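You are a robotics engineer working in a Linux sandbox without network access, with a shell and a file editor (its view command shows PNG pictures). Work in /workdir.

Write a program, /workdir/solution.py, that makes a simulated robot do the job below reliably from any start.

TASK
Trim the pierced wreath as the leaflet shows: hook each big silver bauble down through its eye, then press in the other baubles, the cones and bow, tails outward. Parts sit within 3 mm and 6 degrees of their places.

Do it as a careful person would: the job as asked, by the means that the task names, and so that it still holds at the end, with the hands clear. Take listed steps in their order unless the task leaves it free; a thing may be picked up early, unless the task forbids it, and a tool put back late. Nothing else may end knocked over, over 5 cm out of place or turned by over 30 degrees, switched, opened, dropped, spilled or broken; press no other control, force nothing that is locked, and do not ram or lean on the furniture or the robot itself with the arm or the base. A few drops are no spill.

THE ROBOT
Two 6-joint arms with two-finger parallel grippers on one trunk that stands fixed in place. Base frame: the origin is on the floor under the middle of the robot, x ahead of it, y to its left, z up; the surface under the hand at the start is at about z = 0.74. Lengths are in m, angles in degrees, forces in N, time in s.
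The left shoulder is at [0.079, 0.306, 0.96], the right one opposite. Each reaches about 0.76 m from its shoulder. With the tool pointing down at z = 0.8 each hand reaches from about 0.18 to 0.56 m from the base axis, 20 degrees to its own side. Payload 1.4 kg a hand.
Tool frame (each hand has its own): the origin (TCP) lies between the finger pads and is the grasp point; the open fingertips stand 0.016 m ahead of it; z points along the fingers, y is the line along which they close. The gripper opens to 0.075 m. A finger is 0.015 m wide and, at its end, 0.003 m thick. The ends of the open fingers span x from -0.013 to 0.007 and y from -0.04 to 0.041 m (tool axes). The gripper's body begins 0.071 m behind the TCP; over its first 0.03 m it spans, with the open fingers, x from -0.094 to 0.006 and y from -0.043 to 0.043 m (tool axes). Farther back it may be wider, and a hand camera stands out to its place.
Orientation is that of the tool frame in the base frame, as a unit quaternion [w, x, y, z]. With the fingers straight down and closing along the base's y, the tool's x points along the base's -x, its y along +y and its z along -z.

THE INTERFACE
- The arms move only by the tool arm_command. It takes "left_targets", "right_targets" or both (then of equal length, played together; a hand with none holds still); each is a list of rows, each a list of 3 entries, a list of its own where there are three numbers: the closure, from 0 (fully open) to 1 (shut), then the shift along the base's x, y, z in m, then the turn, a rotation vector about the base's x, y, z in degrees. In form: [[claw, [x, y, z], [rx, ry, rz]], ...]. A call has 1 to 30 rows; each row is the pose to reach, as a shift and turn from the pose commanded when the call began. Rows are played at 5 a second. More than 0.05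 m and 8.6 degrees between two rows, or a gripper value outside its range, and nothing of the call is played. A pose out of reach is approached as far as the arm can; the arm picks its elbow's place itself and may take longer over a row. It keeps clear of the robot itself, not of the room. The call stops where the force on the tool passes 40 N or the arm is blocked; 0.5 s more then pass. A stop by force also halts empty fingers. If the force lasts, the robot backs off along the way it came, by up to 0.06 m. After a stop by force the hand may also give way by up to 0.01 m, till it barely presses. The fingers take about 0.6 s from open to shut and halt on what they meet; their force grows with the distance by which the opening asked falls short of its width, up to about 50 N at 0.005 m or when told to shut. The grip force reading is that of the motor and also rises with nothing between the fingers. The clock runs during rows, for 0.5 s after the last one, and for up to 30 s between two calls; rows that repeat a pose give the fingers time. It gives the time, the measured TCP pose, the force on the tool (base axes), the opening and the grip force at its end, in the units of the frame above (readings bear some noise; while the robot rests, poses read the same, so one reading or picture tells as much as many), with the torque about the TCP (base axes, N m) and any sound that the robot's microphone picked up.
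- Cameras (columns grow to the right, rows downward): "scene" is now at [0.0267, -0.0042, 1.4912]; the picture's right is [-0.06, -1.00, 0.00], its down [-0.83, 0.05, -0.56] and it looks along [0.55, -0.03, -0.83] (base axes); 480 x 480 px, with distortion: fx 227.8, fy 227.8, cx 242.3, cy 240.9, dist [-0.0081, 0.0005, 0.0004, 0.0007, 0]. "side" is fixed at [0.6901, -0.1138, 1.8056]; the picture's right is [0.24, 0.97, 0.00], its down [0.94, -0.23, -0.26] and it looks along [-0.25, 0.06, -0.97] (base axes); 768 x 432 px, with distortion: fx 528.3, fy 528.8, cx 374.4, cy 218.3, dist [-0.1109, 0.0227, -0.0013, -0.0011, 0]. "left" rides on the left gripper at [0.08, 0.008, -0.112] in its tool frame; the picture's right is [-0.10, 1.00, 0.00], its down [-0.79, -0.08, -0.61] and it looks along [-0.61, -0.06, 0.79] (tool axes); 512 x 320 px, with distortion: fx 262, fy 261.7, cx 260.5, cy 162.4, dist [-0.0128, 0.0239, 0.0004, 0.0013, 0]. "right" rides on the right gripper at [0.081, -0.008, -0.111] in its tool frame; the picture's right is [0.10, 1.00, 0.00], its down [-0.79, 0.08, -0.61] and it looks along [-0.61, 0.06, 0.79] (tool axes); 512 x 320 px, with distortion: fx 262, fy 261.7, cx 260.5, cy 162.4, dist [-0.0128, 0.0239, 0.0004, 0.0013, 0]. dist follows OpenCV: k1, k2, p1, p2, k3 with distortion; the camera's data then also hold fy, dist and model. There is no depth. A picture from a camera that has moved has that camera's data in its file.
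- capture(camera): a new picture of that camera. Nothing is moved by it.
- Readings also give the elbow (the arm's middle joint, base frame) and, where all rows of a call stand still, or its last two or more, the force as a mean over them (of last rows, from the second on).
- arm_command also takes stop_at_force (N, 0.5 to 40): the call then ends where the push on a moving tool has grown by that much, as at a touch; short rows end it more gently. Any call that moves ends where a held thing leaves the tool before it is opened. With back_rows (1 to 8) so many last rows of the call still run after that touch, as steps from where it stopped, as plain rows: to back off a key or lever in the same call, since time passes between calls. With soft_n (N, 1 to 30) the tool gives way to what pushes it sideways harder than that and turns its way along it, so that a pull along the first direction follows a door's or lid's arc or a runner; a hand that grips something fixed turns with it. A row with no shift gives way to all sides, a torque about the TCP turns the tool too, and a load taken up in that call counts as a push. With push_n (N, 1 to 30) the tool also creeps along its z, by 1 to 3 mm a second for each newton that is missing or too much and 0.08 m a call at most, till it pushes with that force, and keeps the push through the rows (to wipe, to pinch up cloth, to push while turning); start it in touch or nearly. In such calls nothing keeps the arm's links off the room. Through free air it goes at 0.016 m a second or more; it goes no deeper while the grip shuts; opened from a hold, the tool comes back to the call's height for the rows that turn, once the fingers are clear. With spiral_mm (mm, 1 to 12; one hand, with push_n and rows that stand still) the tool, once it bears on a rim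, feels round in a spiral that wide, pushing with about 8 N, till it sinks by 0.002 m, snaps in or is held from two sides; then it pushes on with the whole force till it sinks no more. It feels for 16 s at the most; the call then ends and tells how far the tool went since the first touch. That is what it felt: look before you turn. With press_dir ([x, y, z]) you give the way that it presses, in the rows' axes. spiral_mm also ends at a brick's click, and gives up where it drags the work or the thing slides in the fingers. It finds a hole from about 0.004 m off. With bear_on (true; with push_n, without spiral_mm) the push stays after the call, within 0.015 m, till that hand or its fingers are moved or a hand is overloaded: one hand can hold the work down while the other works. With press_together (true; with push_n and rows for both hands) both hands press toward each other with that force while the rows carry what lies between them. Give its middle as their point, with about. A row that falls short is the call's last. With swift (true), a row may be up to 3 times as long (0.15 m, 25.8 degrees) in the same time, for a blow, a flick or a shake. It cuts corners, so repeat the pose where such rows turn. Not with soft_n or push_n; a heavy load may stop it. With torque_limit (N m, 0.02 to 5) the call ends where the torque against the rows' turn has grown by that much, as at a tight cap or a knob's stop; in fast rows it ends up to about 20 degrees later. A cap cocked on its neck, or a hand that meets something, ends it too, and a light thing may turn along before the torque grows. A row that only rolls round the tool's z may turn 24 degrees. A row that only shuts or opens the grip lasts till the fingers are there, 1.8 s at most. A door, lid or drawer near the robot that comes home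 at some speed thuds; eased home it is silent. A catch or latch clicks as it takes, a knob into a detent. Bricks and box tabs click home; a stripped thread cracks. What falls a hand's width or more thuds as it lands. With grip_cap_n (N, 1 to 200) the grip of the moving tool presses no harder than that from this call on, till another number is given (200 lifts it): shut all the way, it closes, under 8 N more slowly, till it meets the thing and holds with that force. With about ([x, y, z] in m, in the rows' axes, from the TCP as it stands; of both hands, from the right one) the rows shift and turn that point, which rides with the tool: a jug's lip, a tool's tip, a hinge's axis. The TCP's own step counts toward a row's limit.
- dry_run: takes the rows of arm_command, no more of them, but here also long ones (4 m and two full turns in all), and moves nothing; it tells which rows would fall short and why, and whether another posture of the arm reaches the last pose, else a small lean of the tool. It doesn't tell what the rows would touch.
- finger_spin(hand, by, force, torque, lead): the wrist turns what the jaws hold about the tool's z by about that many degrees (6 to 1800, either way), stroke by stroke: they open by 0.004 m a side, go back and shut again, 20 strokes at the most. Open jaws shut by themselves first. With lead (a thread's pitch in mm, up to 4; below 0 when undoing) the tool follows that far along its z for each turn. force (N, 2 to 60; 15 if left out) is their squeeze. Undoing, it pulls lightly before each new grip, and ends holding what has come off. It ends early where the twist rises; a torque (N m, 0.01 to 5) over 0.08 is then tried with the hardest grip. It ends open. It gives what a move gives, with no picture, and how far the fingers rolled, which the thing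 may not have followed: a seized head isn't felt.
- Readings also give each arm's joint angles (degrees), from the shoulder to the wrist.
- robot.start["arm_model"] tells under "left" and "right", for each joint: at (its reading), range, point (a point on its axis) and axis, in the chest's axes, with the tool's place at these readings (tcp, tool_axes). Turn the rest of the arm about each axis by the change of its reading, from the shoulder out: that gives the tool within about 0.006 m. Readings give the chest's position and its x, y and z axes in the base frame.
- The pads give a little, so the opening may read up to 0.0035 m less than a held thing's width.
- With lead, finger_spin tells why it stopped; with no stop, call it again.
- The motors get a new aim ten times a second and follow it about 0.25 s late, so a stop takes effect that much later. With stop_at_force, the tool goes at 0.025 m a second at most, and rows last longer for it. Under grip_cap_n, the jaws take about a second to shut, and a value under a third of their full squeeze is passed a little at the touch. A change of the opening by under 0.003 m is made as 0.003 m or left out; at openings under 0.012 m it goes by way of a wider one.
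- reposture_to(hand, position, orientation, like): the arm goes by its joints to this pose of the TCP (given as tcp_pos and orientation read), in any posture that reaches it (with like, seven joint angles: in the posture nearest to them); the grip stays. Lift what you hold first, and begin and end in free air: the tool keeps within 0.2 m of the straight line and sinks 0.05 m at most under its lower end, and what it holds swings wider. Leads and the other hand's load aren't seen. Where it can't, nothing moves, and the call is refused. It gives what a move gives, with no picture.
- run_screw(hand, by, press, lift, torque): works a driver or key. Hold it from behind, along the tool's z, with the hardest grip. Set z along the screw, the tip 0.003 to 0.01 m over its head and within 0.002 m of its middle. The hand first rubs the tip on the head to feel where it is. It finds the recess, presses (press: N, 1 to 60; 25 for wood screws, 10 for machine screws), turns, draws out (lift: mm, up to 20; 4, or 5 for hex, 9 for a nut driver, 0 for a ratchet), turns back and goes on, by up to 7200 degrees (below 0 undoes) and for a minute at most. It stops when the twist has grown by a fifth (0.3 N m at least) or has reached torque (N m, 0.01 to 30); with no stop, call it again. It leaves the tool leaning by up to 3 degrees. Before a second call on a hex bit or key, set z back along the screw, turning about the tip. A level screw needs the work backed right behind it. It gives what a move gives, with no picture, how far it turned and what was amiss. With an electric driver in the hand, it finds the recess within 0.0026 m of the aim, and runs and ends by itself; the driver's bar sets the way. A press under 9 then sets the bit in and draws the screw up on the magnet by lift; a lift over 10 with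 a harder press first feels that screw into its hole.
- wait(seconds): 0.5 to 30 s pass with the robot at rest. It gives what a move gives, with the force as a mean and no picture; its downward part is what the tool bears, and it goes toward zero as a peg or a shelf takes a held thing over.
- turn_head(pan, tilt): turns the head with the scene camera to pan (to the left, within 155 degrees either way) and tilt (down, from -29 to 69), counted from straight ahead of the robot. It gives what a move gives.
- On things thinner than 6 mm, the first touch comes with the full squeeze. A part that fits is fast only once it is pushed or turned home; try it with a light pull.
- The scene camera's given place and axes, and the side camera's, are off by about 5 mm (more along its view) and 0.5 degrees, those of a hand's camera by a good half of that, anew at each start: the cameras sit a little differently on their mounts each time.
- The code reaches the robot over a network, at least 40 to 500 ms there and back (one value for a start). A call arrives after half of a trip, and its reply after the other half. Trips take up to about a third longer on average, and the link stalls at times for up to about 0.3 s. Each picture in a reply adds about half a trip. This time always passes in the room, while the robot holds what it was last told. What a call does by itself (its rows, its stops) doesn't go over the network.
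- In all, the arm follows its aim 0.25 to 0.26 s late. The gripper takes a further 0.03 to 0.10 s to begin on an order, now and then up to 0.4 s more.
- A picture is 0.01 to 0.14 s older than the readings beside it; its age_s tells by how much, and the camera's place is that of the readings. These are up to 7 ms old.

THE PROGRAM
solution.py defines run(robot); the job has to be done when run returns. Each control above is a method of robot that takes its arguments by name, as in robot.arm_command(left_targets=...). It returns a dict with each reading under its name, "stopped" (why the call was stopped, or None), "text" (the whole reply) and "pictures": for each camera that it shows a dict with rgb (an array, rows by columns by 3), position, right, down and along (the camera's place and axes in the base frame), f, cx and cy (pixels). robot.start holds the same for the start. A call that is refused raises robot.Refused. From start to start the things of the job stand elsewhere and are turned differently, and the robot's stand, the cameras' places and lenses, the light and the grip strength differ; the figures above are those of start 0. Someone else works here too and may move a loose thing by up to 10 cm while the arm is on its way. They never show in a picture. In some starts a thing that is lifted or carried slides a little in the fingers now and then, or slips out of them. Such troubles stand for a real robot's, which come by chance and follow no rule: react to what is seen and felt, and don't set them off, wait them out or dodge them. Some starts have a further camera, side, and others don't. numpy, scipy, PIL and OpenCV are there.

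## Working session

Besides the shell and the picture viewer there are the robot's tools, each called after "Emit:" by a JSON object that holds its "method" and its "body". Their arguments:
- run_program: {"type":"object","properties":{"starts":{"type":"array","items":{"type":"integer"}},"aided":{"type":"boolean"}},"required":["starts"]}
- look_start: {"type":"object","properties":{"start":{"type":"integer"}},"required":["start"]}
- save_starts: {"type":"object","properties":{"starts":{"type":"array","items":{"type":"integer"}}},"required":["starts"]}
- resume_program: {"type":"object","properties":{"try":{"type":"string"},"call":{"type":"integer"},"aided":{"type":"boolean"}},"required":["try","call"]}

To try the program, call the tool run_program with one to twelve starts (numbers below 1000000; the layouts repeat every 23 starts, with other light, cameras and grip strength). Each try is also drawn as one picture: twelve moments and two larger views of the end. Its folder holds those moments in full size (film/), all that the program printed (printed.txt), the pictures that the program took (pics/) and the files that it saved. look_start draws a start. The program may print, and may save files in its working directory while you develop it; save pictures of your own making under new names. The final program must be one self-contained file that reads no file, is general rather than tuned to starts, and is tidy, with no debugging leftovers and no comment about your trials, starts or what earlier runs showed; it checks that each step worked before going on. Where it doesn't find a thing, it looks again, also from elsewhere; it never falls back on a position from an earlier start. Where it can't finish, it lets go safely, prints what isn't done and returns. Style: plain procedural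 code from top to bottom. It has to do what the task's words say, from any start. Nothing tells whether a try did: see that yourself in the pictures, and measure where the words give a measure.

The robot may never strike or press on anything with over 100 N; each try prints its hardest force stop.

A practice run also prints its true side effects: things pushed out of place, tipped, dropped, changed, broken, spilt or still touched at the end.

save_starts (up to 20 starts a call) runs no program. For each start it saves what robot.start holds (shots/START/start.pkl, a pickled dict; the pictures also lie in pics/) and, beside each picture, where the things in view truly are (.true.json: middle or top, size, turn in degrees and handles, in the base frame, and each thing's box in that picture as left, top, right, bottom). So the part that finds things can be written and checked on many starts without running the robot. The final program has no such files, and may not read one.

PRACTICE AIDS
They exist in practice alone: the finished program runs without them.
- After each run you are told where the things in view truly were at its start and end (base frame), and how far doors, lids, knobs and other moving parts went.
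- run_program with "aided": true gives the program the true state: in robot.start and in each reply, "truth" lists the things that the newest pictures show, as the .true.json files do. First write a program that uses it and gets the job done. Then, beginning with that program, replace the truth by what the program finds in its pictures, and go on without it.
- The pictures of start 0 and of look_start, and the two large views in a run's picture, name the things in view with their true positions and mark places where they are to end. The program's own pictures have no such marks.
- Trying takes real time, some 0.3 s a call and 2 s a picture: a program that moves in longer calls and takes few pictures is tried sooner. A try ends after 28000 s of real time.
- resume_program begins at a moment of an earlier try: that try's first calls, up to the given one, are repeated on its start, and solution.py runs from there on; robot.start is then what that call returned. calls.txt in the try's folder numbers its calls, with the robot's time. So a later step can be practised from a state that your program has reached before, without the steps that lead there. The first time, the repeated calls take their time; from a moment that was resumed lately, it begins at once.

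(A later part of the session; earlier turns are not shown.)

```bash
cd /workdir && cat src/g_hands.py && sed -n 250,509p src/a_base.py
```

```text
# ---------------------------------------------------------------- fine moves

# Joints stick and then slip, the elbow by several millimetres, so near the work it is kept still.
JOINT_SETS = np.array(list(itertools.product((False, True), repeat=6)))[1:]
SLIP = np.array([0.06, 0.15, 0.4, 0.14, 0.17, 0.12])
SHOULDER, ELBOW = np.eye(6)[1], np.eye(6)[2]
PINCH = np.array([0, 0, 0.01])


def way_up(T):
    """Straight up from a pose, or slanting forward where the trunk hangs over it."""
    return unit(UP + np.multiply.outer(between(T[..., 0, 3], 0.23, 0.19), [0.7, 0, 0]))


def way_out(T):
    """The steepest direction in which the open fingers at the tool pose T can leave what lies between them."""
    return unit(way_up(T) - T[..., :3, 1] * (T[..., :3, 1] * way_up(T)).sum(-1, keepdims=True))


def creep(arm, waypoints):
    """Pass through close joint waypoints. Moving joints are led by their friction, which is learnt on the spot;
    the aims of the others are put in the middle of it, so that they do not slip."""
    goal = waypoints[-1]
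    moving = np.abs(goal - arm.q) > 0.03 * DEG
    way = (np.sign(goal - arm.q) * moving).astype(int)
    goal, joints = goal + 0.8 * (way - arm.lean) * moving * UNLOADED * BACKLASH, np.arange(6)
    lead = friction_lag(arm, goal, way * [1.1, 1.15, 1, 1, 0.9, 0.9]) + arm.leads[way, joints]
    aims = [arm.aim]
    for q in [*waypoints[:-1], goal]:
        aims += ramp(arm, aims[-1], np.where(moving, q, arm.q) + lead, 0.4)
    play(arm, aims[1:] + aims[-1:] * 3)
    arm.way = way
    arm.leads[way, joints] += np.clip(0.8 * (goal - arm.q), -0.3 * DEG, 0.5 * DEG) * moving


def miss_at(arm, goal, point):
    """The step from the tool to the pose goal, taken at a point that is given in the tool frame."""
    return difference(goal @ pose(point), tool_of(arm) @ pose(point))


def leverage(arm, q, point):
    """How a point of the tool moves and turns with each joint."""
    return jacobian(arm, q, carry(true_tool(arm, q), point[None])[0])


def steer(arm, goal, point, across=0.6 * MM, along=2 * MM):
    """Bring a point of the tool finely to a pose, moving only the joints that are worth it.
    It may miss by so much across and along the arc on which the shoulder moves it."""
    arc = unit(leverage(arm, arm.q, point)[:3, 1])
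    weights = np.eye(6) * 2 / DEG
    weights[:3, :3] = 2 * (np.eye(3) / across + np.outer(arc, arc) * (1 / along - 1 / across))
    for _ in range(10):
        miss = weights @ miss_at(arm, goal, point)
        if norm(miss[:3]) < 2 and norm(miss[3:]) < 3.5:
            return True
        A = weights @ leverage(arm, arm.q, point) * DEG
        parts = A * JOINT_SETS[:, None, :]
        steps = np.linalg.solve(np.swapaxes(parts, 1, 2) @ parts + 2 * np.eye(6), (miss @ parts)[..., None])[..., 0]
        costs = ((steps @ A.T - miss) ** 2).sum(1) + 2 * (steps ** 2).sum(1) + JOINT_SETS @ (SLIP ** 2 * (A ** 2).sum(0))
        creep(arm, [arm.q + steps[costs.argmin()] * DEG])
    return False


def elbow_still(arm, q, goal, point):
    """Joint angles near q, with the same elbow, that put a point of the tool where the pose goal has it."""
    weights = np.repeat([1 / (0.3 * MM), 1 / DEG], 3)
    for _ in range(4):
        miss = difference(goal @ pose(point), true_tool(arm, q, arm.lean) @ pose(point)) * weights
        q = q + np.linalg.lstsq(leverage(arm, q, point) * weights[:, None] * (1 - ELBOW), miss, rcond=None)[0]
    return q, norm(miss)


def glide(arm, goal, point=PINCH, step=0.005):
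    """Move a point of the tool on a straight line to a pose nearby, with the elbow still if that will do."""
    start = tool_of(arm) @ pose(point)
    change = difference(goal @ pose(point), start)
    count = int(max(norm(change[:3]) / step, norm(change[3:]) * 0.1 / step)) + 1
    poses = nudged(start, np.linspace(0, 1, count + 1)[:, None] * change) @ pose(-point)
    if elbow_still(arm, arm.q, goal, point)[1] < 1.6:
        line = np.array([elbow_still(arm, arm.q, T, point)[0] for T in poses])
    else:
        line = joints_for(arm, poses, arm.lean)
    if joint_room(line).min() < -DEG:
        raise Trouble(f"the {arm.name} arm cannot go straight on")
    creep(arm, line[1:] - line[0] + arm.q)


def short_of(arm, goal, point, shift):
    """The pose, off the pose goal by a shift, from which the tool gets there with the elbow still."""
    q, turned = elbow_still(arm, joints_for(arm, goal, arm.lean), shifted(goal, shift), point)
    return true_tool(arm, q, arm.lean) if turned < 4 and joint_room(q) > 0 else shifted(goal, shift)


def on_arc(arm, goal, point, rise):
    """The pose, higher than the pose goal by rise, from which the shoulder alone lowers the tool there."""
    q = joints_for(arm, goal, arm.lean)
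    return true_tool(arm, q + SHOULDER * rise / leverage(arm, q, point)[2, 1], arm.lean)


def sink(arm, goal, point):
    """Lower the tool by the shoulder alone, gently, to the height of the pose goal; gives how far it stays above."""
    for _ in range(3):
        above = -miss_at(arm, goal, point)[2]
        if above > 0.4 * MM:
            creep(arm, [arm.q - SHOULDER * above / leverage(arm, arm.q, point)[2, 1]])
    return -miss_at(arm, goal, point)[2]


def bear(arm, force, point):
    """Press with a force at a point of the tool, by aiming as far beyond as the soft joints need."""
    give = leverage(arm, arm.q, point)[:3].T @ force / STIFFNESS
    arm.way, arm.leads = np.zeros(6), np.minimum(np.abs(arm.leads), 0.3 * DEG) * np.sign(arm.leads)
    aim = np.clip(arm.q + give + friction_lag(arm, arm.q, np.clip(give / DEG, -1, 1)), *LIMITS)
    aims = ramp(arm, arm.aim, aim, 0.3)
    play(arm, aims + aims[-1:] * 3)


def relax(arm):
    """Take all force off the tool."""
    bear(arm, np.zeros(3), np.zeros(3))

def arm_spheres(arm, q, gap, load=None):
    hand = hand_spheres(gap) if load is None else np.vstack([hand_spheres(gap), load])
    return np.concatenate([link_spheres(arm, q), placed(true_tool(arm, q), hand)], -2)


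def part_spheres(but=None):
    """The spheres of each part that is not in a hand."""
    return [placed(part.pose, part.shape.spheres) for part in world.parts if part is not but and not part.holder]


def distance_to_spheres(points, spheres):
    distances = [np.zeros(0)]
    for first in range(0, len(points), 4000):
        some = points[first:first + 4000]
        squares = (some ** 2).sum(1)[:, None] + (spheres[:, :3] ** 2).sum(1) - 2 * some @ spheres[:, :3].T
        distances.append((np.sqrt(np.abs(squares)) - spheres[:, 3]).min(1))
    return np.concatenate(distances)


def distance_to_box(points, box):
    outside = np.abs((points - box[0][:3, 3]) @ box[0][:3, :3]) - box[1]
    return norm(np.maximum(outside, 0)) + np.minimum(outside.max(-1), 0)


def distance_to_wreath(points):
    radius = norm(points[..., :2] - world.wreath[:2, 3])
    side, above = np.abs(radius - 0.1135) - 0.04, points[..., 2] - WREATH_TOP + 0.014
    return np.hypot(np.maximum(side, 0), np.maximum(above, 0)) - 0.014


def distance_to_room(points, parts, far=0.03):
    """How far points are from the fixed things, the wreath and the spheres of the given parts, up to far."""
    distance, columns = np.full(len(points), far), np.ascontiguousarray(points.T)
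    things = [(T[:3, 3], np.abs(T[:3, :3]) @ half, partial(distance_to_box, box=(T, half)))
              for T, half in (*BODY, *world.boxes.values())]
    things += [(spheres[0, :3], (np.abs(spheres[:, :3] - spheres[0, :3]) + spheres[:, 3:]).max(0),
                partial(distance_to_spheres, spheres=spheres)) for spheres in parts]
    if world.wreath is not None:
        things.append((world.wreath[:3, 3], np.array([0.17, 0.17, 0.001]) + UP * 0.015, distance_to_wreath))
    for centre, half, measure in things:
        near = np.flatnonzero(np.abs(columns[1] - centre[1]) < half[1] + far)
        for axis in (2, 0):
            near = near[np.abs(columns[axis, near] - centre[axis]) < half[axis] + far]
        if len(near):
            distance[near] = np.minimum(distance[near], measure(points[near]))
    return distance


def distance_to_arm(points, arm):
    body = arm_spheres(arm, arm.q, arm.gap, load_spheres(arm))
    return distance_to_spheres(points, body[(body[:, 3] > 0.005) | (np.arange(len(body)) % 5 == 0)] + [0, 0, 0, 0.025])


def margins(spheres, arm):
    """How far each set of an arm's spheres keeps from the floor set for it, and from the room and the other arm."""
    points = spheres[..., :3].reshape(-1, 3)
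    around = np.minimum(distance_to_room(points, part_spheres(), 0.1), distance_to_arm(points, other_arm(arm)))
    return (np.reshape([points[:, 2] - world.floor, around], (2,) + spheres.shape[:-1]) - spheres[..., 3]).min(-1)


def load_spheres(arm):
    held = [placed(part.in_hand, part.shape.spheres) for part in world.parts if part.holder is arm]
    return held[0] if held else None


def room_at(arm, q):
    return margins(arm_spheres(arm, q, arm.gap, load_spheres(arm)), arm)


# ---------------------------------------------------------------- moving

def take_readings(reply):
    """Joint angles from the joint and tool readings together, which is finer than either."""
    for arm in world.arms.values():
        side = np.sign(arm.shoulder[1])
        read = np.array(reply[arm.name + "_joint angles"]) * DEG
        q = np.array([-side * read[0], read[1], read[3], read[4], side * (read[5] - np.pi / 2), side * read[6]])
        w, x, y, z = reply[arm.name + "_orientation"]
        tool = pose(reply[arm.name + "_tcp_pos"], Rotation.from_quat([x, y, z, w]).as_matrix())
        weights = np.repeat([1 / (0.1 * MM), 1 / (0.05 * DEG)], 3)
        A = np.vstack([jacobian(arm, q, tool[:3, 3]) * weights[:, None], np.eye(6) / (0.04 * DEG)])
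        misfit = np.r_[difference(tool, forward(arm, q)) * weights, np.zeros(6)]
        q = q + np.linalg.lstsq(A, misfit, rcond=None)[0]
        if arm.q is None:
            arm.q = arm.aim = q
        pushed = (arm.aim - q - arm.lag_bias) / (friction_lag(arm, q, 1) - arm.lag_bias)
        arm.q, arm.lean = q, np.clip(np.where(UNLOADED, arm.lean + (q - arm.q) / BACKLASH, pushed), -1, 1)
        arm.gap, arm.grip_force = reply[arm.name + "_finger_gap"], reply[arm.name + "_grasp_force"]
        arm.force = np.array(reply[arm.name + "_wrist_force"])
    world.heard += " " + str(reply.get("heard", ""))


def friction_lag(arm, q, way):
    """How far the aim has to lead each joint for it to slide in the given way (+1 or -1)."""
    load = np.abs(weight_torque(arm, q))
    band = ([0.2, 0.55, 0.35, 0.45, 0.6, 0.6] + load * [0, 0.1, 0.1, 0.25, 0.2, 0]) * DEG
    return arm.lag_bias + way * band * arm.lag_scale


def tool_of(arm):
    return true_tool(arm, arm.q, arm.lean)


def anchor():
    """After a call that was cut short, command each arm to be where it is, so that its aim is known again."""
    take_readings(reply := world.robot.wait(seconds=0.5))
    for arm in world.arms.values():
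        arm.aim, arm.adrift = arm.q.copy(), True
    for name, arm in world.arms.items():
        try:
            take_readings(world.robot.reposture_to(hand=name, position=reply[name + "_tcp_pos"],
                                                   orientation=reply[name + "_orientation"], like=reply[name + "_joint angles"]))
            arm.adrift = False
        except world.robot.Refused as refusal:
            print(refusal)


def play(arm, aims, **options):
    """Send joint aims as rows."""
    aims = np.clip(aims, np.minimum(LIMITS[0] - 2 * DEG, arm.aim), np.maximum(LIMITS[1] + 2 * DEG, arm.aim))
    for first in range(0, len(aims), 30):
        steps = difference(forward(arm, aims[first:first + 30]), forward(arm, arm.aim))
        rows = [[arm.claw, step[:3].tolist(), (step[3:] / DEG).tolist()] for step in steps]
        try:
            reply = world.robot.arm_command(**{arm.name + "_targets": rows}, **options)
        except world.robot.Refused as refusal:
            raise Trouble(f"the {arm.name} arm refused a move: {refusal}") from refusal
        arm.aim = aims[first:first + 30][-1]
        take_readings(reply)
        short = [key for key in reply if "out of reach" in key]
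        if reply["stopped"] or short:
            anchor()
            raise Trouble(f"the {arm.name} arm stopped: {reply['stopped'] or reply[short[0]]}")


def ramp(arm, start, end, pace=1.0):
    """Evenly spaced joint angles from start to end, each within a row's reach of the one before."""
    steps = np.diff(forward(arm, np.linspace(start, end, 9)), axis=0)
    length = max(norm(steps[:, :3, 3]).max() / 0.04, norm(steps[:, :3, :3].reshape(-1, 9)).max() / (10 * DEG))
    return list(np.linspace(start, end, int(8 * length / pace) + 2)[1:])


def follow(arm, waypoints):
    """Pass through joint waypoints, leading each joint by its friction."""
    aims, q = [arm.aim], arm.q
    for goal in waypoints:
        way = np.sign(goal - q) * (np.abs(goal - q) > 0.1 * DEG)
        aims += ramp(arm, aims[-1], goal + friction_lag(arm, goal, way))
        arm.way, slid, q = way, np.abs(goal - q) > 2 * DEG, goal
    play(arm, aims[1:] + aims[-1:] * 2)
    for _ in range(2):
        if (np.abs(arm.aim - arm.q - arm.lag_bias) > friction_lag(arm, arm.q, 1.3) - arm.lag_bias + 0.3 * DEG).any():
            play(arm, aims[-1:] * 2)
    arm.lean, arm.leads = np.where(slid & UNLOADED, arm.way, arm.lean), np.zeros((3, 6))
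    miss = np.clip(arm.aim - arm.q - friction_lag(arm, arm.q, arm.way), -0.5 * DEG, 0.5 * DEG) * slid
    arm.lag_bias = arm.lag_bias + 0.1 * miss * ~UNLOADED
    arm.lag_scale = np.clip(arm.lag_scale + 0.1 * miss * arm.way / DEG, 0.5, 1.8)


def joint_distance(a, b):
    return norm((b - a) * [1.5, 1.5, 1, 0.6, 0.6, 0.4])


def detours(arm, goal):
    """Joint angles over and behind the two ends of a move, through which it may lead."""
    nodes = []
    for q in (arm.q, goal, (arm.q + goal) / 2):
        tool = true_tool(arm, q)
        nodes += [joints_for(arm, shifted(tool, rise * way)) for rise in (0.05, 0.11) for way in (UP, -tool[:3, 2])]
        nodes += [q - [0, lift * DEG, 0, 0, 0, 0] for lift in (12, 30)]
        nodes.append(np.r_[q[0], arm.park[1:4], 0, q[5]])
    return [tuple(q) for q in nodes if joint_room(q) > 0]


def explore(start, goal, is_free):
    """Grow trees of random free moves from both ends till they meet; gives the path, or None."""
    trees = [{start: [start]}, {goal: [goal]}]
    for attempt in range(700):
        own, other = trees if attempt % 2 else trees[::-1]
        target = random.uniform(*LIMITS)
        near = min(own, key=partial(joint_distance, target))
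        new = tuple(near + (target - near) * min(1, random.uniform(0.1, 0.7) / joint_distance(target, near)))
        if is_free(near, new):
            own[new] = own[near] + [new]
            if is_free(new, across := min(other, key=partial(joint_distance, np.array(new)))):
                path = own[new] + other[across][::-1]
                return path[::-1] if path[0] == goal else path
    return None


def route(arm, goal):
    """Waypoints on which the arm and what it holds keep clear of everything."""
    if joint_room(goal) < 0:
        raise Trouble(f"the {arm.name} arm does not reach")
    start, end = tuple(arm.q), tuple(goal)
    at_ends = np.minimum(room_at(arm, np.array([start, end])), 0.015)[..., None]
    slopes = 0.03 + 2 * np.maximum(-at_ends, 0)

    @cache
    def is_free(a, b):
        path = np.linspace(a, b, int(joint_distance(np.array(a), b) / (1.5 * DEG)) + 3)
        wanted = (at_ends + slopes * np.array([joint_distance(arm.q, path), joint_distance(goal, path)])).min(1)
        wanted = np.minimum(wanted, 0.025) - 0.002
        return all((room_at(arm, path[some]) > wanted[:, some]).all() for some in (slice(3, None, 8), slice(None)))

    if is_free(start, end):
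        return [goal]
    paths = [(start, *via, end) for count in (1, 2) for via in itertools.permutations(detours(arm, goal), count)]
    paths.sort(key=lambda path: (joint_distance(np.array(path[1:]), path[:-1]) + 0.05).sum())
    path = next((path for path in paths if all(map(is_free, path, path[1:]))), None) or explore(start, end, is_free)
    if not path:
        raise Trouble(f"no free way for the {arm.name} arm")
    waypoints = [start]
    while waypoints[-1] != end:
        waypoints.append(next(node for node in path[::-1] if is_free(waypoints[-1], node)))
    return np.array(waypoints[1:])


def travel(arm, goal):
    follow(arm, route(arm, goal))
    if arm.adrift:
        anchor()
        follow(arm, [goal])


def set_fingers(arm, gap, **options):
    arm.claw = float(np.clip(1 - gap / OPENING, 0, 1))
    play(arm, [arm.aim] * 4, **options)


def other_arm(arm):
    return world.arms["left" if arm.name == "right" else "right"]


def is_parked(arm):
    return np.abs(arm.q - arm.park).max() < 5 * DEG


def park(arm):
    if not is_parked(arm):
        travel(arm, arm.park)


def make_way(arm, goal):
    """Park the other arm if it is near the way of this one."""
    spheres = arm_spheres(arm, np.linspace(arm.q, goal, 8), arm.gap).reshape(-1, 4)
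    if (distance_to_arm(spheres[:, :3], other_arm(arm)) - spheres[:, 3]).min() < 0.02:
        park(other_arm(arm))


def start_arms():
    for name, side in (("left", 1), ("right", -1)):
        world.arms[name] = Record(name=name, shoulder=np.array([0.06, 0.3 * side, 0.96]), errors=ERROR_MEAN.copy(),
                                  park=np.array([55 * side, -12, 100, 75, 0, 0]) * DEG, claw=0.0, q=None, adrift=False,
                                  way=np.zeros(6), lean=np.zeros(6), leads=np.zeros((3, 6)),
                                  lag_bias=np.zeros(6), lag_scale=np.ones(6), gains=np.ones(3, np.float32))
    take_readings(world.robot.start)
    for arm in world.arms.values():
        make_view(world.robot.start["pictures"][arm.name], arm)
```

```bash
cd /workdir && cat src/h_plan.py
```

```text
# ---------------------------------------------------------------- planning grips

TIP, TIP_HALF = 16 * MM, 7.2 * MM
PLAY, RELEASE = 4.5 * MM, 2 * MM
APPROACH, STANDOFF = 0.045, 0.06
# How high each part's origin lies over the wreath's top when it is home, and how it lies on the table.
SEATS = {"silver": [0, 0, 22.2], "hook": [9, 0, 15.3], "red": [0, 0, 20.3], "gold": [0, 0, 20.3], "cone": [0, 0, 15.5],
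         "bow": [8, 0, 10]}
LYING = {"silver": [], "hook": [turn(0, 90 * DEG), turn(0, -90 * DEG)], "red": [turn(1, 58 * DEG)],
         "gold": [turn(1, 58 * DEG)], "cone": [turn(1, 90 * DEG)], "bow": [turn(1, 26 * DEG)]}
ROUND = ("red", "gold", "cone")
# A hook holds whichever way it is turned; the way that the leaflet shows is preferred by so much.
HOOK_HEADING, HOOK_PREFERENCE = 120 * DEG, 1.0
WORK_LIMITS = LIMITS + np.array([[2, 2, 7, 3, 3, 3], [-2, -2, -2, -3, -3, -3]]) * DEG
# Heights over its seat at which a part may be let go, to be pressed home afterwards, and what that costs.
LIFTS = {"hook": [(9 * MM, 2.5)], "cone": [(9 * MM, 1)]}
# Where the fingertips press on each part, and how far apart, in mm.
POKES = {"hook": ([-1, 0, 6.15], 0), "cone": ([0, 0, 22.5], 9), "red": ([0, 0, 18.7], 16), "gold": ([0, 0, 19.3], 16),
         "bow": ([-8, 0, 7], 0)}


def seat(kind, angle, spin):
    """The pose of a part that is home in the place at an angle of the wreath, turned by spin."""
    return world.wreath @ pose(polar(HOLE_CIRCLE, angle * DEG)) @ turn(2, spin) @ pose(np.array(SEATS[kind]) * MM)


def goals(place):
    """The poses in which a part may end in its place, first the one that the leaflet shows."""
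    kind, angle = PLACES[place]
    if kind == "silver":
        return seat(kind, angle, heading(polar(1, PLACES[place + 3][1] * DEG) - polar(1, angle * DEG)))[None]
    return seat(kind, angle, angle * DEG)[None] if kind == "bow" else seat(kind, angle, HOOK_HEADING + np.arange(24) * 15 * DEG)


def nearest_goal(part, place):
    """The pose at home that is nearest to a part's."""
    if len(goals(place)) == 1:
        return goals(place)[0]
    R = world.wreath[:3, :3].T @ part.pose[:3, :3]
    return seat(part.kind, PLACES[place][1], np.arctan2(R[1, 0] - R[0, 1], R[0, 0] + R[1, 1]))


def pinches(frames, width, depth, up=None, cost=0.0):
    """Grips that close along the y axes of frames, with the fingertips reaching by depth past their origins."""
    count = len(frames)
    G = frames @ turn(1, any_angles(count)) @ turn(2, np.pi * random.integers(2, size=count))
    rise = np.tile(-UP, (count, 1)) if up is None else np.array(up) @ G[:, :3, :3]
    rise = rise * -np.sign(rise[:, 2:])
    along = -TIP_HALF * np.clip(rise[:, 0] / 0.42, -1, 1)
    height = random.uniform(*depth, count) * MM - along * rise[:, 0] - TIP_HALF * np.abs(rise[:, 0])
    height -= (width / 2 + PLAY + 3 * MM) * np.abs(rise[:, 1])
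    G = G @ pose(-(np.c_[along, np.zeros(count), np.full(count, TIP)] + rise * height[:, None]))
    return G, np.full(count, width), np.full(count, cost)


def at(count, centre, spins, other=None):
    """Upright frames at a point of a part, or between two, in mm, turned by angles from a range in degrees."""
    centres = random.uniform(centre, centre if other is None else other, (count, 3))
    return pose(centres * MM) @ turn(2, random.uniform(*spins, count) * DEG)


def sample_grips(shape):
    """Many tool poses in a part's frame at which it can be pinched, their widths and costs."""
    any_way, along, across, flat, count = (-180, 180), (0, 0), (90, 90), [0, 1, 0], 10000
    if shape.radius:
        sets = [pinches(pose(np.zeros(3), Rotation.random(5 * count, random).as_matrix()), 2 * shape.radius, (6, 11))]
    elif shape.kind == "cone":
        sets = [pinches(at(4 * count, [0, 0, 0], any_way), 0.0265, (6, 10)),
                pinches(at(count, [0, 0, -25], any_way), 0.0042, (3, 4), cost=0.5)]
    elif shape.kind == "hook":
        sets = [pinches(at(count, [0, 0, -14.5], across, [0, 0, -12]), 0.0194, (3.6, 3.6), flat),
                pinches(at(count, [-1, 0, 1], along, [2, 0, 1]), 0.0079, (1.5, 4))]
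    else:
        sets = [pinches(at(count, [-8, 0, 0], across), 0.0195, (2, 4), UP)]
    return (np.concatenate(column) for column in zip(*sets))


def useful_grips(part, ends):
    """Grips at which the fingers meet only what they are to hold, many of which suit where the part is or belongs.
    The bow may first be pinched askew; it then squares itself to the fingers."""
    poses, widths, costs = sample_grips(part.shape)
    askew = random.uniform(-15, 15, len(poses)) * (part.kind == "bow") * random.integers(2, size=len(poses))
    firsts = poses @ pose(TIP * UP) @ turn(0, askew * DEG) @ pose(-TIP * UP + np.abs(askew[:, None]) * UP * -0.07 * MM)
    chosen = [random.permutation(len(poses))[:2000]]
    for rest, G in ((part.pose, firsts), (ends[0], poses), (ends[len(ends) // 2], poses)):
        chosen.append(random.permutation(reachable(part, rest[None], G)[2])[:400])
    g = np.unique(np.concatenate(chosen))
    for G, gap, room in ((poses, 0, -1.5 * MM), (firsts, 2 * PLAY, 0)):
        hand = placed(G[g], hand_spheres(widths[g] + gap))
        distance = distance_to_spheres(hand[..., :3].reshape(-1, 3), part.shape.spheres).reshape(len(g), -1)
        g = g[(distance - hand[..., 3]).min(1) > room]
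    return Record(poses=poses[g], firsts=firsts[g], widths=widths[g], costs=costs[g] + np.abs(askew[g]) / 12,
                  rough=(part.kind == "hook") & (np.abs(poses[g, 1, 1]) < 0.9))


def support(points):
    """The height of the board or the table under each point, and how far the point is within that top's edge."""
    corners = np.array(list(itertools.product((-1, 1), (-1, 1), (0,))))
    things = [carry(world.boxes[name][0], corners * world.boxes[name][1]) for name in BOARDS]
    things += [part.pose[:3, 3] for part in world.parts if not part.holder]
    things.append(carry(world.wreath, polar(0.16, np.arange(12) * 30 * DEG)))
    hull = cv2.convexHull(np.vstack(things)[:, :2].astype(np.float32))
    heights = np.full(len(points), TABLE)
    within = np.array([cv2.pointPolygonTest(hull, (float(x), float(y)), True) for x, y in points[:, :2]])
    for name in BOARDS:
        local = carry(inverse(world.boxes[name][0]), points)[:, :2]
        inside = (BOARDS[name][1] - np.abs(local)).min(1)
        hollow = norm(local[:, None] - DIMPLES).min(1) - BORES["silver"] if name == "left" else 1
        heights[inside > 0], within[inside > 0] = BOARD_TOP, np.minimum(inside, hollow)[inside > 0]
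    return heights, within


def stations(part):
    """Poses in which a part can be set down to be taken anew: in a free place of the wreath, or lying."""
    kind, shape = part.kind, part.shape
    taken = np.array([other.pose[:3, 3] for other in world.parts if other is not part]).reshape(-1, 3)
    spins = np.arange(24) * 15 * DEG
    poses = [seat(kind, angle, spins + random.uniform()) for host, angle in PLACES if host == kind == "silver"
             and (norm(taken - carry(world.wreath, polar(HOLE_CIRCLE, angle * DEG)[None])) > 0.03).all()]
    if kind == "silver" and not part.holder:
        poses.append(pose(part.pose[:3, 3]) @ turn(2, spins))
    lyings = LYING[kind]
    if kind in ("red", "gold") and part.pose[2, 2] < 0:
        lyings = lyings + [turn(1, np.arccos(part.pose[2, 2]) - 45 * DEG)]
    for lying in lyings:
        count = 4000
        T = turn(2, any_angles(count)) @ lying @ turn(2, any_angles(count) * (kind in ROUND))
        T[:, :2, 3] = world.wreath[:2, 3] + random.uniform([-0.25, -0.48], [0.2, 0.4], (count, 2))
        heights, within = support(T[:, :3, 3])
        ends = support(carry(T, shape.marks[:1])[:, 0])
        T[:, 2, 3] = heights - (carry(lying, shape.spheres[:, :3])[:, 2] - shape.spheres[:, 3]).min()
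        T = T[(within > 0.004 + shape.core * (heights > TABLE)) & (ends[0] == heights) & (ends[1] > 0)]
        T = T[room_of(placed(shifted(T, 0.015 * UP), shape.spheres), part, 0.02) > 0.0145]
        far = np.max([norm((T[:, :3, 3] - arm.shoulder)[:, :2]) for arm in world.arms.values()], 0)
        poses.append(T[np.argsort(far * random.uniform(1, 1.8, len(T)))[:200 // len(lyings)]])
    return np.concatenate(poses + [np.zeros((0, 4, 4))])


def room_of(spheres, part, far):
    """How far each set of spheres keeps from everything but the table and the given part, up to about far."""
    distance = distance_to_room(spheres[..., :3].reshape(-1, 3), part_spheres(part), far + spheres[..., 3].max(initial=0))
    return (distance.reshape(spheres.shape[:-1]) - spheres[..., 3]).min(-1)


def strain(q):
    """The cost of working at the joint angles q: endless at the joints' limits."""
    room = joint_room(q, WORK_LIMITS)
    return np.where(room > 0, np.maximum(1 - room / (12 * DEG), 0) ** 2, np.inf)


def link_room(arm, q, part):
    """How much room an arm has above its hand at the joint angles q, up to 2 cm."""
    links = link_spheres(arm, np.nan_to_num(q))
    return np.minimum(room_of(links, part, 0.02), (links[..., 2] - links[..., 3]).min(-1) - TABLE)


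def hand_room(hand, part, fingers, low):
    """How much room sets of the hand's spheres have; fingertips that reach low down may touch what the part lies on."""
    tips, body = hand[:, fingers] + np.multiply.outer(low, [0, 0, 0.006, 0])[:, None], hand[:, ~fingers] + [0, 0, 0, 0.004]
    return np.min([np.minimum((spheres[..., 2] - spheres[..., 3]).min(1) - TABLE, room_of(spheres, part, 0.006))
                   for spheres in (tips, body)], 0)


def lies_low(part, rests):
    return (part.kind == "hook") & (np.abs(rests[..., 2, 1]) > 0.9)


def crowding(arm, part, rests, grips, widths, play):
    """The further cost of grips for what the hand comes near, there and on its way in and out."""
    T, room, effort = rests @ grips, np.full(len(grips), 0.006), np.zeros(len(grips))
    for out, up in ((0, 0), (0.008, 0), (APPROACH, 0), (0.018, 0), (0.03, 0), (0, 0.02), (0, 0.045)):
        live = np.flatnonzero((room > 0.5 * MM) & np.isfinite(effort))
        if not len(live):
            break
        poses = shifted(T[live], up * way_up(T[live]) + out * way_out(T[live]))
        q = joints_for(arm, poses)
        effort[live] = np.maximum(effort[live], strain(q))
        if out in (0, APPROACH):
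            room[live] = np.minimum(room[live], link_room(arm, q, part) - 0.008)
        hand = placed(poses, hand_spheres(widths[live] + 2 * play[live] * (not up)))
        room[live] = np.minimum(room[live], hand_room(hand, part, hand_spheres(0)[:, 2] > -0.04, lies_low(part, rests[live])))
        if out:
            own = placed(inverse(rests[live]), hand)
            distance = distance_to_spheres(own[..., :3].reshape(-1, 3), part.shape.spheres).reshape(len(live), -1)
            room[live] *= (distance - own[..., 3]).min(1) > -0.5 * MM
    return np.where(room > 0.5 * MM, 2 * (1 - room / 0.006) ** 2 + effort, np.inf)


HAND_CORNERS = np.vstack([BODY_POINTS[[0, 4, 25, 29, -2, -1]], np.array([[-96, 20, -51, 3], [-96, -20, -51, 3],
                                                                         [-30, 0, -10, 0]]) * MM])


def reachable(part, rests, grips):
    """The arms, rests and grips that go together by a quick check, and the cost of each such set."""
    corners = placed(grips, HAND_CORNERS)
    heights = np.einsum("ri,gci->rgc", rests[:, 2, :3], corners[..., :3]) + rests[:, 2, 3, None, None] - corners[..., 3]
    steep = rests[:, 2, :3] @ grips[:, :3, 2].T < -np.where(lies_low(part, rests), 0.8, 0.4)[:, None]
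    r, g = np.nonzero((heights.min(2) > TABLE) & steep)
    tools, slant_cost = rests[r] @ grips[g], np.where(lies_low(part, rests[r]), 6, 0.6)
    costs = np.array([strain(backward(arm, tools) - arm.errors[:6]) for arm in world.arms.values()])
    some = np.flatnonzero(np.isfinite(costs).any(0))
    room = hand_room(placed(tools[some], HAND_CORNERS), part, HAND_CORNERS[:, 2] > -0.04, lies_low(part, rests[r[some]]))
    costs[:, some[room < 0.5 * MM]] = np.inf
    a, e = np.nonzero(np.isfinite(costs))
    return a, r[e], g[e], costs[a, e] + 1 + slant_cost[e] * (1 + tools[e, 2, 2]) + random.uniform(0, 0.05, len(e))


def meetings(arm):
    """Tool poses low over the middle of the table, many over the ring, at which an arm can offer a part to the other."""
    T = pose(random.uniform([0.26, -0.2, 0.83], [0.52, 0.2, 0.96], (40000, 3))) @ downward(40000, 85 * DEG)
    T[::2, :2, 3] = random.normal(world.wreath[:2, 3], 0.035, (20000, 2))
    return T[strain(backward(arm, T)) < 0.5]


def distance_to_fingers(points, gap):
    """How far points in the tool frame are from the fingers at an opening."""
    x, y, z = np.moveaxis(points, -1, 0)
    y, front, thickness = np.abs(y) - gap / 2, np.interp(z, FINGER_Z, FINGER_FRONT), np.interp(z, FINGER_Z, FINGER_THICKNESS)
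    outside = [np.maximum(0.7 * (front - x), x - FINGER_BACK), np.maximum(-y, y - thickness), z - TIP]
    return norm(np.maximum(np.stack(outside, -1), 0))


def room_between(relative, given, taken):
    """How much room two hands leave each other on a part. The taking one is at the poses relative to the giving one,
    and the two hold the part by the given and taken widths."""
    bodies = placed(relative, BODY_POINTS)
    distance = distance_to_spheres(bodies[..., :3].reshape(-1, 3), BODY_POINTS).reshape(len(bodies), -1)
    rooms = [(distance - bodies[..., 3]).min(1) - 0.015]
    for gaps in ((given, taken), (given, taken + 2 * PLAY), (given + 2 * RELEASE, taken)):
        for T, (own, other) in ((relative, gaps), (inverse(relative), gaps[::-1])):
            hand = placed(T, hand_spheres(other))
            rooms.append((distance_to_fingers(hand[..., :3], own[:, None]) - 1.5 * hand[..., 3]).min(1))
    return np.min(rooms, 0)


# A part's way is sought in a graph. Its nodes are each arm's grips and then the poses in which the part may rest:
# first where it is, then where it may end. On an edge it is taken, put down or passed from hand to hand.
EDGE = np.dtype([("tail", int), ("head", int), ("cost", float), ("lift", float), ("checked", bool)])


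def add_edges(graph, tails, heads, costs, lift=0.0):
    edges = np.zeros(len(costs), EDGE)
    edges["tail"], edges["head"], edges["cost"], edges["lift"] = tails, heads, costs, lift
    graph.edges = np.concatenate([graph.edges, edges])


def add_rests(graph, which, taking, putting, lift=0.0, toll=0.0):
    """Add the edges on which the part is taken from some of its rests, or put there."""
    grips = graph.grips.poses if putting else graph.grips.firsts
    for some in np.array_split(which, len(which) // 25 + 1):
        a, r, g, costs = reachable(graph.part, shifted(graph.rests[some], lift * UP), grips)
        hands, rests = a * graph.size + g, 2 * graph.size + some[r]
        if taking:
            add_edges(graph, rests, hands, costs + graph.grips.costs[g])
        if putting:
            tolls = toll + 3 * graph.grips.rough[g] + HOOK_PREFERENCE * (graph.part.kind == "hook") * (rests != graph.goals[0])
            add_edges(graph, hands, rests, costs + tolls * np.isin(rests, graph.goals), lift)


def add_passes(graph):
    """Add edges on which the part is passed on, from grips that are easy to come by to grips that lead on well."""
    edges, size, graph.meetings = graph.edges, graph.size, [meetings(arm)[:300] for arm in world.arms.values()]
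    hands, outer = np.minimum(edges["tail"], edges["head"]), is_outer(graph)
    for group in itertools.product((hands < size, hands >= size), (edges["tail"] == hands, edges["head"] == hands)):
        check_edges(graph, random.permutation(np.flatnonzero(outer & group[0] & group[1] & ~edges["checked"]))[:250])
    behind, ahead = (cost[:2 * size].reshape(2, size) for cost in costs_to_ends(graph, edges[edges["checked"] | ~outer]))
    for a in (0, 1):
        orders = [np.argsort(cost)[:np.isfinite(cost).sum()] for cost in (behind[a], ahead[1 - a])]
        given, taken = (np.r_[order[:50], random.permutation(order[50:])[:40]] for order in orders)
        cosines = np.einsum("aik,bik->kab", graph.grips.poses[given, :3, :3], graph.grips.poses[taken, :3, :3])
        i, j = np.nonzero((np.abs(cosines[1]) < 0.6) & (np.abs(cosines[2]) < 0.55))
        add_edges(graph, a * size + given[i], (1 - a) * size + taken[j], 1.2 + 3 * graph.grips.rough[taken[j]] + cosines[2, i, j] ** 2)


def is_outer(graph):
    """Which edges take the part from where it is or put it where it may end."""
    rests = np.maximum(graph.edges["tail"], graph.edges["head"]) - 2 * graph.size
    return (rests >= 0) & (rests <= len(graph.goals))


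def check_edges(graph, which):
    """Add to the costs of edges for what the hands come near."""
    edges, grips, size = graph.edges[which], graph.grips, graph.size
    hands, rests = np.minimum(edges["tail"], edges["head"]), np.maximum(edges["tail"], edges["head"]) - 2 * size
    taking, g = edges["head"] == hands, hands % size
    for a, arm in enumerate(world.arms.values()):
        if (own := (rests >= 0) & (hands // size == a)).any():
            poses = np.where(taking[own, None, None], grips.firsts[g[own]], grips.poses[g[own]])
            edges["cost"][own] += crowding(arm, graph.part, shifted(graph.rests[rests[own]], edges["lift"][own, None] * UP),
                                           poses, grips.widths[g[own]], np.where(taking[own], PLAY, RELEASE))
        if (own := (rests < 0) & (edges["tail"] // size == a)).any():
            given, taken = edges["tail"][own] % size, edges["head"][own] % size
            relative = inverse(grips.poses[given]) @ grips.poses[taken]
            room = room_between(relative, grips.widths[given], grips.widths[taken])
            reached = (strain(backward(other_arm(arm), graph.meetings[a] @ relative[:, None])) < 0.5).mean(1)
            costs = 3 * np.maximum(1 - room / 0.008, 0) ** 2 + np.maximum(1 - reached / 0.06, 0)
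            edges["cost"][own] += np.where((room > 3 * MM) & (reached > 0.015), costs, np.inf)
    edges["checked"] = True
    graph.edges[which] = edges


def costs_to_ends(graph, edges):
    """The cost of the cheapest way from the start to each node, and from each node to a goal, in eight steps at most."""
    behind, ahead = np.full((2, 2 * graph.size + len(graph.rests)), np.inf)
    behind[graph.start], ahead[graph.goals] = 0, 0
    tails, heads, costs = (np.ascontiguousarray(edges[key]) for key in ("tail", "head", "cost"))
    for _ in range(8):
        np.minimum.at(behind, heads, behind[tails] + costs)
        np.minimum.at(ahead, tails, ahead[heads] + costs)
    return behind, ahead


def cheapest(graph):
    """The edges of the cheapest way through the graph. Only those of the most promising ways are checked for room."""
    edges = graph.edges
    for _ in range(100):
        behind, ahead = costs_to_ends(graph, edges)
        through = behind[edges["tail"]] + edges["cost"] + ahead[edges["head"]]
        best = through < ahead[graph.start] + 1e-6
        if edges["checked"][best].all():
            return edges[best][np.unique(behind[edges["tail"][best]], return_index=True)[1]]
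        urgency = np.where(edges["checked"], np.inf, through - 0.7 * is_outer(graph) - 100 * best)
        batch = np.argsort(urgency)[:120]
        check_edges(graph, batch[np.isfinite(urgency[batch])])
    return edges[:0]


def plan(part, ends):
    """The cheapest way to bring a part to one of the poses ends: the grip in which it is carried first,
    and the rest or the other hand's grip to which that leads. None if there is no way."""
    arms, grips = list(world.arms.values()), useful_grips(part, ends)
    rests, size = np.concatenate([part.pose[None], ends, stations(part)]), len(grips.poses)
    graph = Record(part=part, grips=grips, rests=rests, size=size, start=2 * size, edges=np.zeros(0, EDGE),
                   goals=2 * size + 1 + np.arange(len(ends)))
    if part.holder:
        grips.poses[0] = grips.firsts[0] = inverse(part.in_hand)
        grips.widths[0], grips.rough[0] = part.width, part.kind == "hook" and part.width > 0.01
        graph.start = size * (part.holder is arms[1])
    else:
        add_rests(graph, np.array([0]), True, False)
    for lift, toll in [(0, 0), *LIFTS.get(part.kind, ())]:
        add_rests(graph, 1 + np.arange(len(ends)), False, True, lift, toll)
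    way = cheapest(graph)
    for enough, by_stations in ((3.6, False), (5.4, True)):
        if not len(way) or way["cost"].sum() > enough - bool(part.holder):
            if by_stations:
                add_rests(graph, np.arange(1 + len(ends), len(rests)), True, True)
            add_passes(graph)
            way = cheapest(graph)
    print("  plan cost %.2f" % way["cost"].sum(), "edges", len(graph.edges), "legs", [(("LR"[e["head"] // size], round(grips.widths[e["head"] % size] * 1e3)) if e["head"] < 2 * size else ("put", round(e["lift"] * 1e3))) + ((round(np.arccos(-(rests[max(e["head"], e["tail"]) - 2 * size] @ grips.poses[min(e["head"], e["tail"]) % size])[2, 2]) / DEG),) if max(e["head"], e["tail"]) >= 2 * size else ("pass",)) + (round(float(e["cost"]), 1),) for e in way])  #D
    if not len(way):
        print("  no plan", "at start", np.isfinite(graph.edges["cost"][graph.edges["tail"] == graph.start]).sum(), "at goal", np.isfinite(graph.edges["cost"][np.isin(graph.edges["head"], graph.goals)]).sum())  #D
        return None

    def grip_at(node):
        return Record(arm=arms[node // size], grip=grips.firsts[node % size], squared=grips.poses[node % size],
                      width=grips.widths[node % size])

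    edge = way[0 if part.holder else 1]
    leg = grip_at(edge["tail"])
    leg.taker = grip_at(edge["head"]) if edge["head"] < 2 * size else None
    leg.rest, leg.lift, leg.home = rests[max(edge["head"] - 2 * size, 0)], edge["lift"], edge["head"] in graph.goals
    return leg


def plan_meeting(part, taker):
    """Joint angles at which a held part can be taken over by the other hand; best where it would fall into the ring."""
    giver, T = part.holder, meetings(part.holder)
    arms = [giver, giver, taker.arm, taker.arm]
    tools = [tool @ pose(-out * UP) for tool in (T, T @ part.in_hand @ taker.grip) for out in (0, STANDOFF)]
    q = np.array([joints_for(arm, tool) for arm, tool in zip(arms, tools)])
    offset = (T @ part.in_hand)[:, :3, 3] - world.wreath[:3, 3]
    costs = strain(q).sum(0) + 6 * offset[:, 2] + 8 * np.minimum(norm(offset[:, :2]), 0.08) + 2 * norm(offset[:, :2])
    costs += 0.1 * np.nan_to_num(joint_distance(giver.q, q[0]))
    some = np.argsort(costs)[:min(np.isfinite(costs).sum(), 800)]
    bodies = [arm_spheres(arm, angles[some], 0.04) for arm, angles in zip(arms, q)]
    spheres = np.concatenate(bodies, 1)
    apart = np.min([(norm(one[:, :, None, :3] - other[:, None, :len(LINK_POINTS), :3]) - one[:, :, None, 3]
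                     - other[:, None, :len(LINK_POINTS), 3]).min((1, 2)) for one, other in (bodies[::2], bodies[2::-2])], 0)
    room = np.min([room_of(spheres, part, 0.03), (spheres[..., 2] - spheres[..., 3]).min(1) - TABLE, apart - 0.015], 0)
    if room.max(initial=0) < 0.018:
        raise Trouble(f"there is no room to pass the {part.kind} part on")
    return q[0, some[np.argmin(costs[some] + 300 * np.maximum(0.03 - room, 0))]]


def plan_poke(part, rest):
    """The best way to press on the top of a part with the fingertips, down to a rest."""
    top, gap = POKES[part.kind]
    pokes, widths, _ = pinches(at(3000, top, (-180, 180)), gap * MM, (0, 0), UP)
    arms, (a, _, g, costs) = list(world.arms.values()), reachable(part, rest[None], pokes)
    costs += 3 * (1 + pokes[g, 2, 2])
    for i, arm in enumerate(arms):
        own = a == i
        costs[own] += crowding(arm, part, rest[None][0 * g[own]], pokes[g[own]], widths[g[own]], 0 * g[own])
    if not np.isfinite(costs).any():
        raise Trouble(f"there is no room to press on the {part.kind} part")
    return Record(arm=arms[a[costs.argmin()]], grip=pokes[g[costs.argmin()]], width=gap * MM)


def ease(part, shifts):
    """How easy a part is to grip once it is shifted: near an arm, with room for the hand and safely on the table."""
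    rests = shifted(part.pose, shifts)
    centres, grips, least = rests[:, :3, 3], useful_grips(part, rests), np.full(len(rests), 4.0)
    for some in np.array_split(np.arange(len(rests)), 6):
        a, r, g, costs = reachable(part, rests[some], grips.firsts)
        tried = random.uniform(size=len(r)) * np.bincount(r)[r] < 25
        for i, arm in enumerate(world.arms.values()):
            if (own := tried & (a == i)).any():
                further = crowding(arm, part, rests[some[r[own]]], grips.firsts[g[own]], grips.widths[g[own]], PLAY + 0 * g[own])
                np.minimum.at(least, some[r[own]], costs[own] + further)
    far = np.min([norm((centres - arm.shoulder)[:, :2]) for arm in world.arms.values()], 0)
    room = sum(np.minimum(room_of(placed(pose(centres), np.array([[0, 0, height, 0]])), part, enough), enough)
               for height, enough in ((0.005, 0.05), (0.11, 0.11)))
    return room - 0.04 * least - 2 * np.maximum(far - 0.48, 0) + np.minimum(support(centres)[1], 0) * 0.3


def first_touches(part, T, tips, ways):
    """How far fingertips go along ways from the tool poses T till they meet a part, and how squarely they meet it."""
    own = placed(part.pose, part.shape.spheres)
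    offsets = (own[:, :3] - carry(T, tips[:, :3])[:, :, None]).reshape(len(T), len(tips) * len(own), 3)
    radii, along = (tips[:, 3:] + own[:, 3] + MM).ravel(), (offsets * ways[:, None]).sum(-1)
    chord = np.sqrt(np.maximum(radii ** 2 - (offsets ** 2).sum(-1) + along ** 2, 0))
    meets = np.where(chord > 0, along - chord, 1)
    return meets.min(1), ((chord / radii) * (meets < meets.min(1, keepdims=True) + 2 * MM)).max(1)


def plan_stroke(part):
    """A stroke of the fingertips that pushes or draws a lying part to where it is easier to grip, or None."""
    own, count = placed(part.pose, part.shape.spheres), 60000
    centre = carry(part.pose, np.array([[0, 0, -3 * MM * (part.kind == "hook")]]))[0]
    shifts = polar(np.array([[0.02], [0.035], [0.055], [0.08]]), np.arange(36) * 10 * DEG).reshape(-1, 3)
    passing = shifted(part.pose, np.linspace(0, shifts, 9))
    room = room_of(placed(passing.reshape(-1, 4, 4), part.shape.spheres), part, 0.01).reshape(9, -1)
    eases = ease(part, np.vstack([np.zeros(3), shifts]))
    gains = (eases[1:] - eases[0]) * (room.min(0) > np.minimum(room[0], 0.003) - MM)
    if gains.max() < 0.004:
        return None
    s = random.choice(np.flatnonzero(gains > 0.15 * gains.max()), count)
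    ways, gap = unit(shifts[s]), 0.013 * (part.kind in ("red", "gold"))
    T = downward(count, 68 * DEG)
    tips = hand_spheres(gap)[hand_spheres(0)[:, 2] > -0.025]
    ground, top = (own[:, 2] - own[:, 3]).min(), (own[:, 2] + own[:, 3]).max()
    heights = ground + (top - ground) * random.uniform(0.1, 0.7, count) * (part.kind != "hook")
    facing = np.abs((T[:, :3, 1] * ways).sum(1))
    lowest = carry(T, tips[tips[:, 2] == TIP, :3])
    aside = random.uniform(-9, 9, count) * random.integers(2, size=count) * MM
    T[:, :3, 3] = np.c_[centre[:2] - lowest[..., :2].mean(1), heights - lowest[..., 2].min(1)] + np.cross(ways, UP) * aside[:, None]
    merits = 3 * gains[s] / gains.max() + 3 * (1 - facing if gap else facing) - 12 * norm(shifts[s]) - 150 * np.abs(aside)
    best = (-np.inf, None)
    for arm in world.arms.values():
        k = np.flatnonzero(np.isfinite(strain(joints_for(arm, shifted(T, -0.012 * ways)))))
        k = k[hand_room(placed(T[k], HAND_CORNERS), part, HAND_CORNERS[:, 2] > -0.04, k < 0) > 0][:5000]
        reach, square = np.concatenate([first_touches(part, T[some], tips, ways[some]) for some in np.array_split(k, 10)], 1)
        starts = shifted(T[k], ways[k] * (reach[:, None] - 3 * MM))
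        free = (square > 0.45) & (room_of(placed(shifted(starts, 0.006 * UP * (part.kind == "hook")), tips), part, 0.006) > MM)
        some = np.flatnonzero(free)[np.argsort(random.uniform(0, 2, free.sum()) - merits[k[free]])[:500]]
        costs, grips = np.zeros(len(some)), inverse(part.pose) @ starts[some]
        for share in (0, 0.33, 0.67, 1):
            rests = shifted(part.pose, shifts[s[k[some]]] * share)
            costs = np.maximum(costs, crowding(arm, part, rests, grips, np.full(len(some), gap), 0 * some))
        print("  strokes", arm.name, len(k), free.sum(), np.isfinite(costs).sum())  #D
        for i, merit, grip in zip(k[some], merits[k[some]] + 2 * square[some] - costs, grips):
            if merit > best[0]:
                best = merit, Record(arm=arm, grip=grip, width=gap, shift=shifts[s[i]])
    if best[1]:  #D
        print("  stroke", best[1].arm.name, "merit %.2f tilt %.0f" % (best[0], np.arccos(-(part.pose @ best[1].grip)[2, 2]) / DEG), best[1].shift * 1e3)  #D
    return best[1]
```

```bash
cd /workdir && cat t63.py; python3 t63.py 2>&1 | head -70; cat x_hook.py | head -60; grep -n "STIFFNESS" src/*.py
```

```text
import glob,re,numpy as np,collections
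rows=[]
for f in sorted(glob.glob('runs/046*/log.txt')):
    L=[l for l in open(f).read().splitlines() if 'MOVED' not in l]
    for i,l in enumerate(L):
        if 'blocked' in l:
            m=re.search(r'^\s+(press \d+|bears \S+|poke from|turned|\S+ \S+).* tool \[(.*?)\]',L[i-1]); arm=l.split()[1]
            if not m: rows.append((arm,'other',L[i-1][:50],0)); continue
            p=np.array(m.group(2).split(),float); sh=np.array([60,300 if arm=='left' else -300])
            rows.append((arm,m.group(1),'%d'%(np.hypot(*(p[:2]-sh))//20*20),'outside' in l))
for k,v in sorted(collections.Counter(rows).items()): print(k,v)
('left', 'press 14', '460', False) 1
('left', 'press 14', '560', False) 7
('left', 'press 14', '560', True) 11
('left', 'press 14', '580', True) 4
('left', 'press 20', '500', True) 1
('left', 'press 26', '460', False) 5
('left', 'press 26', '460', True) 10
('left', 'press 26', '480', False) 2
('left', 'press 26', '480', True) 5
('left', 'press 26', '500', False) 2
('left', 'press 26', '500', True) 3
('left', 'press 8', '580', True) 5
('left', 'press 8', '600', False) 1
('left', 'press 8', '600', True) 1
('right', 'bears 2.0', '640', False) 1
('right', 'bears 4.0', '640', False) 1
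('right', 'press 14', '560', False) 1
('right', 'press 14', '560', True) 7
('right', 'press 14', '580', False) 1
('right', 'press 14', '580', True) 3
('right', 'press 26', '460', True) 1
('right', 'press 8', '460', False) 1
('right', 'press 8', '540', False) 1
('right', 'press 8', '560', False) 2
('right', 'press 8', '580', False) 5
('right', 'press 8', '580', True) 1
('right', 'press 8', '600', False) 7
('right', 'press 8', '620', False) 2
('right', 'press 8', '640', False) 1
import sys; sys.path.insert(0,'/workdir')
import dv; from dv import *
import os,re
def job():
    s=int(re.search(r'start(\d+)',os.getcwd()).group(1)); conds=[(35,0),(35,2),(12,0),(12,2)]; n=0
    for k in range(14):
        H=[p for p in world.parts if p.kind=='hook' and abs(p.pose[2,1])>.9 and p.failures<2]
        if not H or n>=8: break
        part=world.current=H[k%len(H)]; C.FIRM_GRIP,world.keep=conds[(n+s)%4]; tag='X %d %s'%(s,conds[(n+s)%4])
        try:
            if not examine(part) or abs(part.pose[2,1])<.9: part.failures+=1; continue
            leg=plan(part,goals(3))
            if not leg or leg.width<.015: part.failures+=2; continue
            arm=leg.arm; tag+=' %s tilt %.0f'%(arm.name[0],np.arccos(-(part.pose@leg.grip)[2,2])/DEG); n+=1
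            take(part,leg); rest=part.pose.copy(); tag+=' gap %.1f'%(arm.gap*1e3)
            lift(part,leg)
            def seen():
                tool=tool_of(arm); f=fit_in_hand(part,[look(arm)],tool,TURNS_IN_HAND); P=inverse(tool)@f.pose
                w=carry(P,np.array([[-9,0,-13],[9,0,-13]])*MM)
                return ' d%s wire z %s'%(np.round(difference(P,part.in_hand)[[0,2,4]]*[1e3,1e3,1/DEG],1),np.round((TIP-w[:,2])*1e3,1))
            tag+=seen()
            T=meetings(arm); T=T[T[:,2,3]>.92]; q=joints_for(arm,T); q=q[safe_ones(arm,q,random.uniform(size=len(q)),5)[0]]
            make_way(arm,q); travel(arm,q); take_readings(world.robot.wait(seconds=8)); check_grip(part)
            tag+=seen()+' gap %.1f'%(arm.gap*1e3)
            leg.taker=None; leg.rest=rest; leg.lift=0; leg.home=False; put(part,leg,3); C.print(tag,'OK')
        except Trouble as t:
            C.print(tag,'FAIL',str(t)[-90:]); part.failures+=1; free_hands()
def run(robot): dv.dev_run(robot,limit=620,job=job)
src/a_base.py:118:STIFFNESS = np.array([80, 80, 80, 10, 10, 10.0])
src/g_hands.py:113:    give = leverage(arm, arm.q, point)[:3].T @ force / STIFFNESS
```

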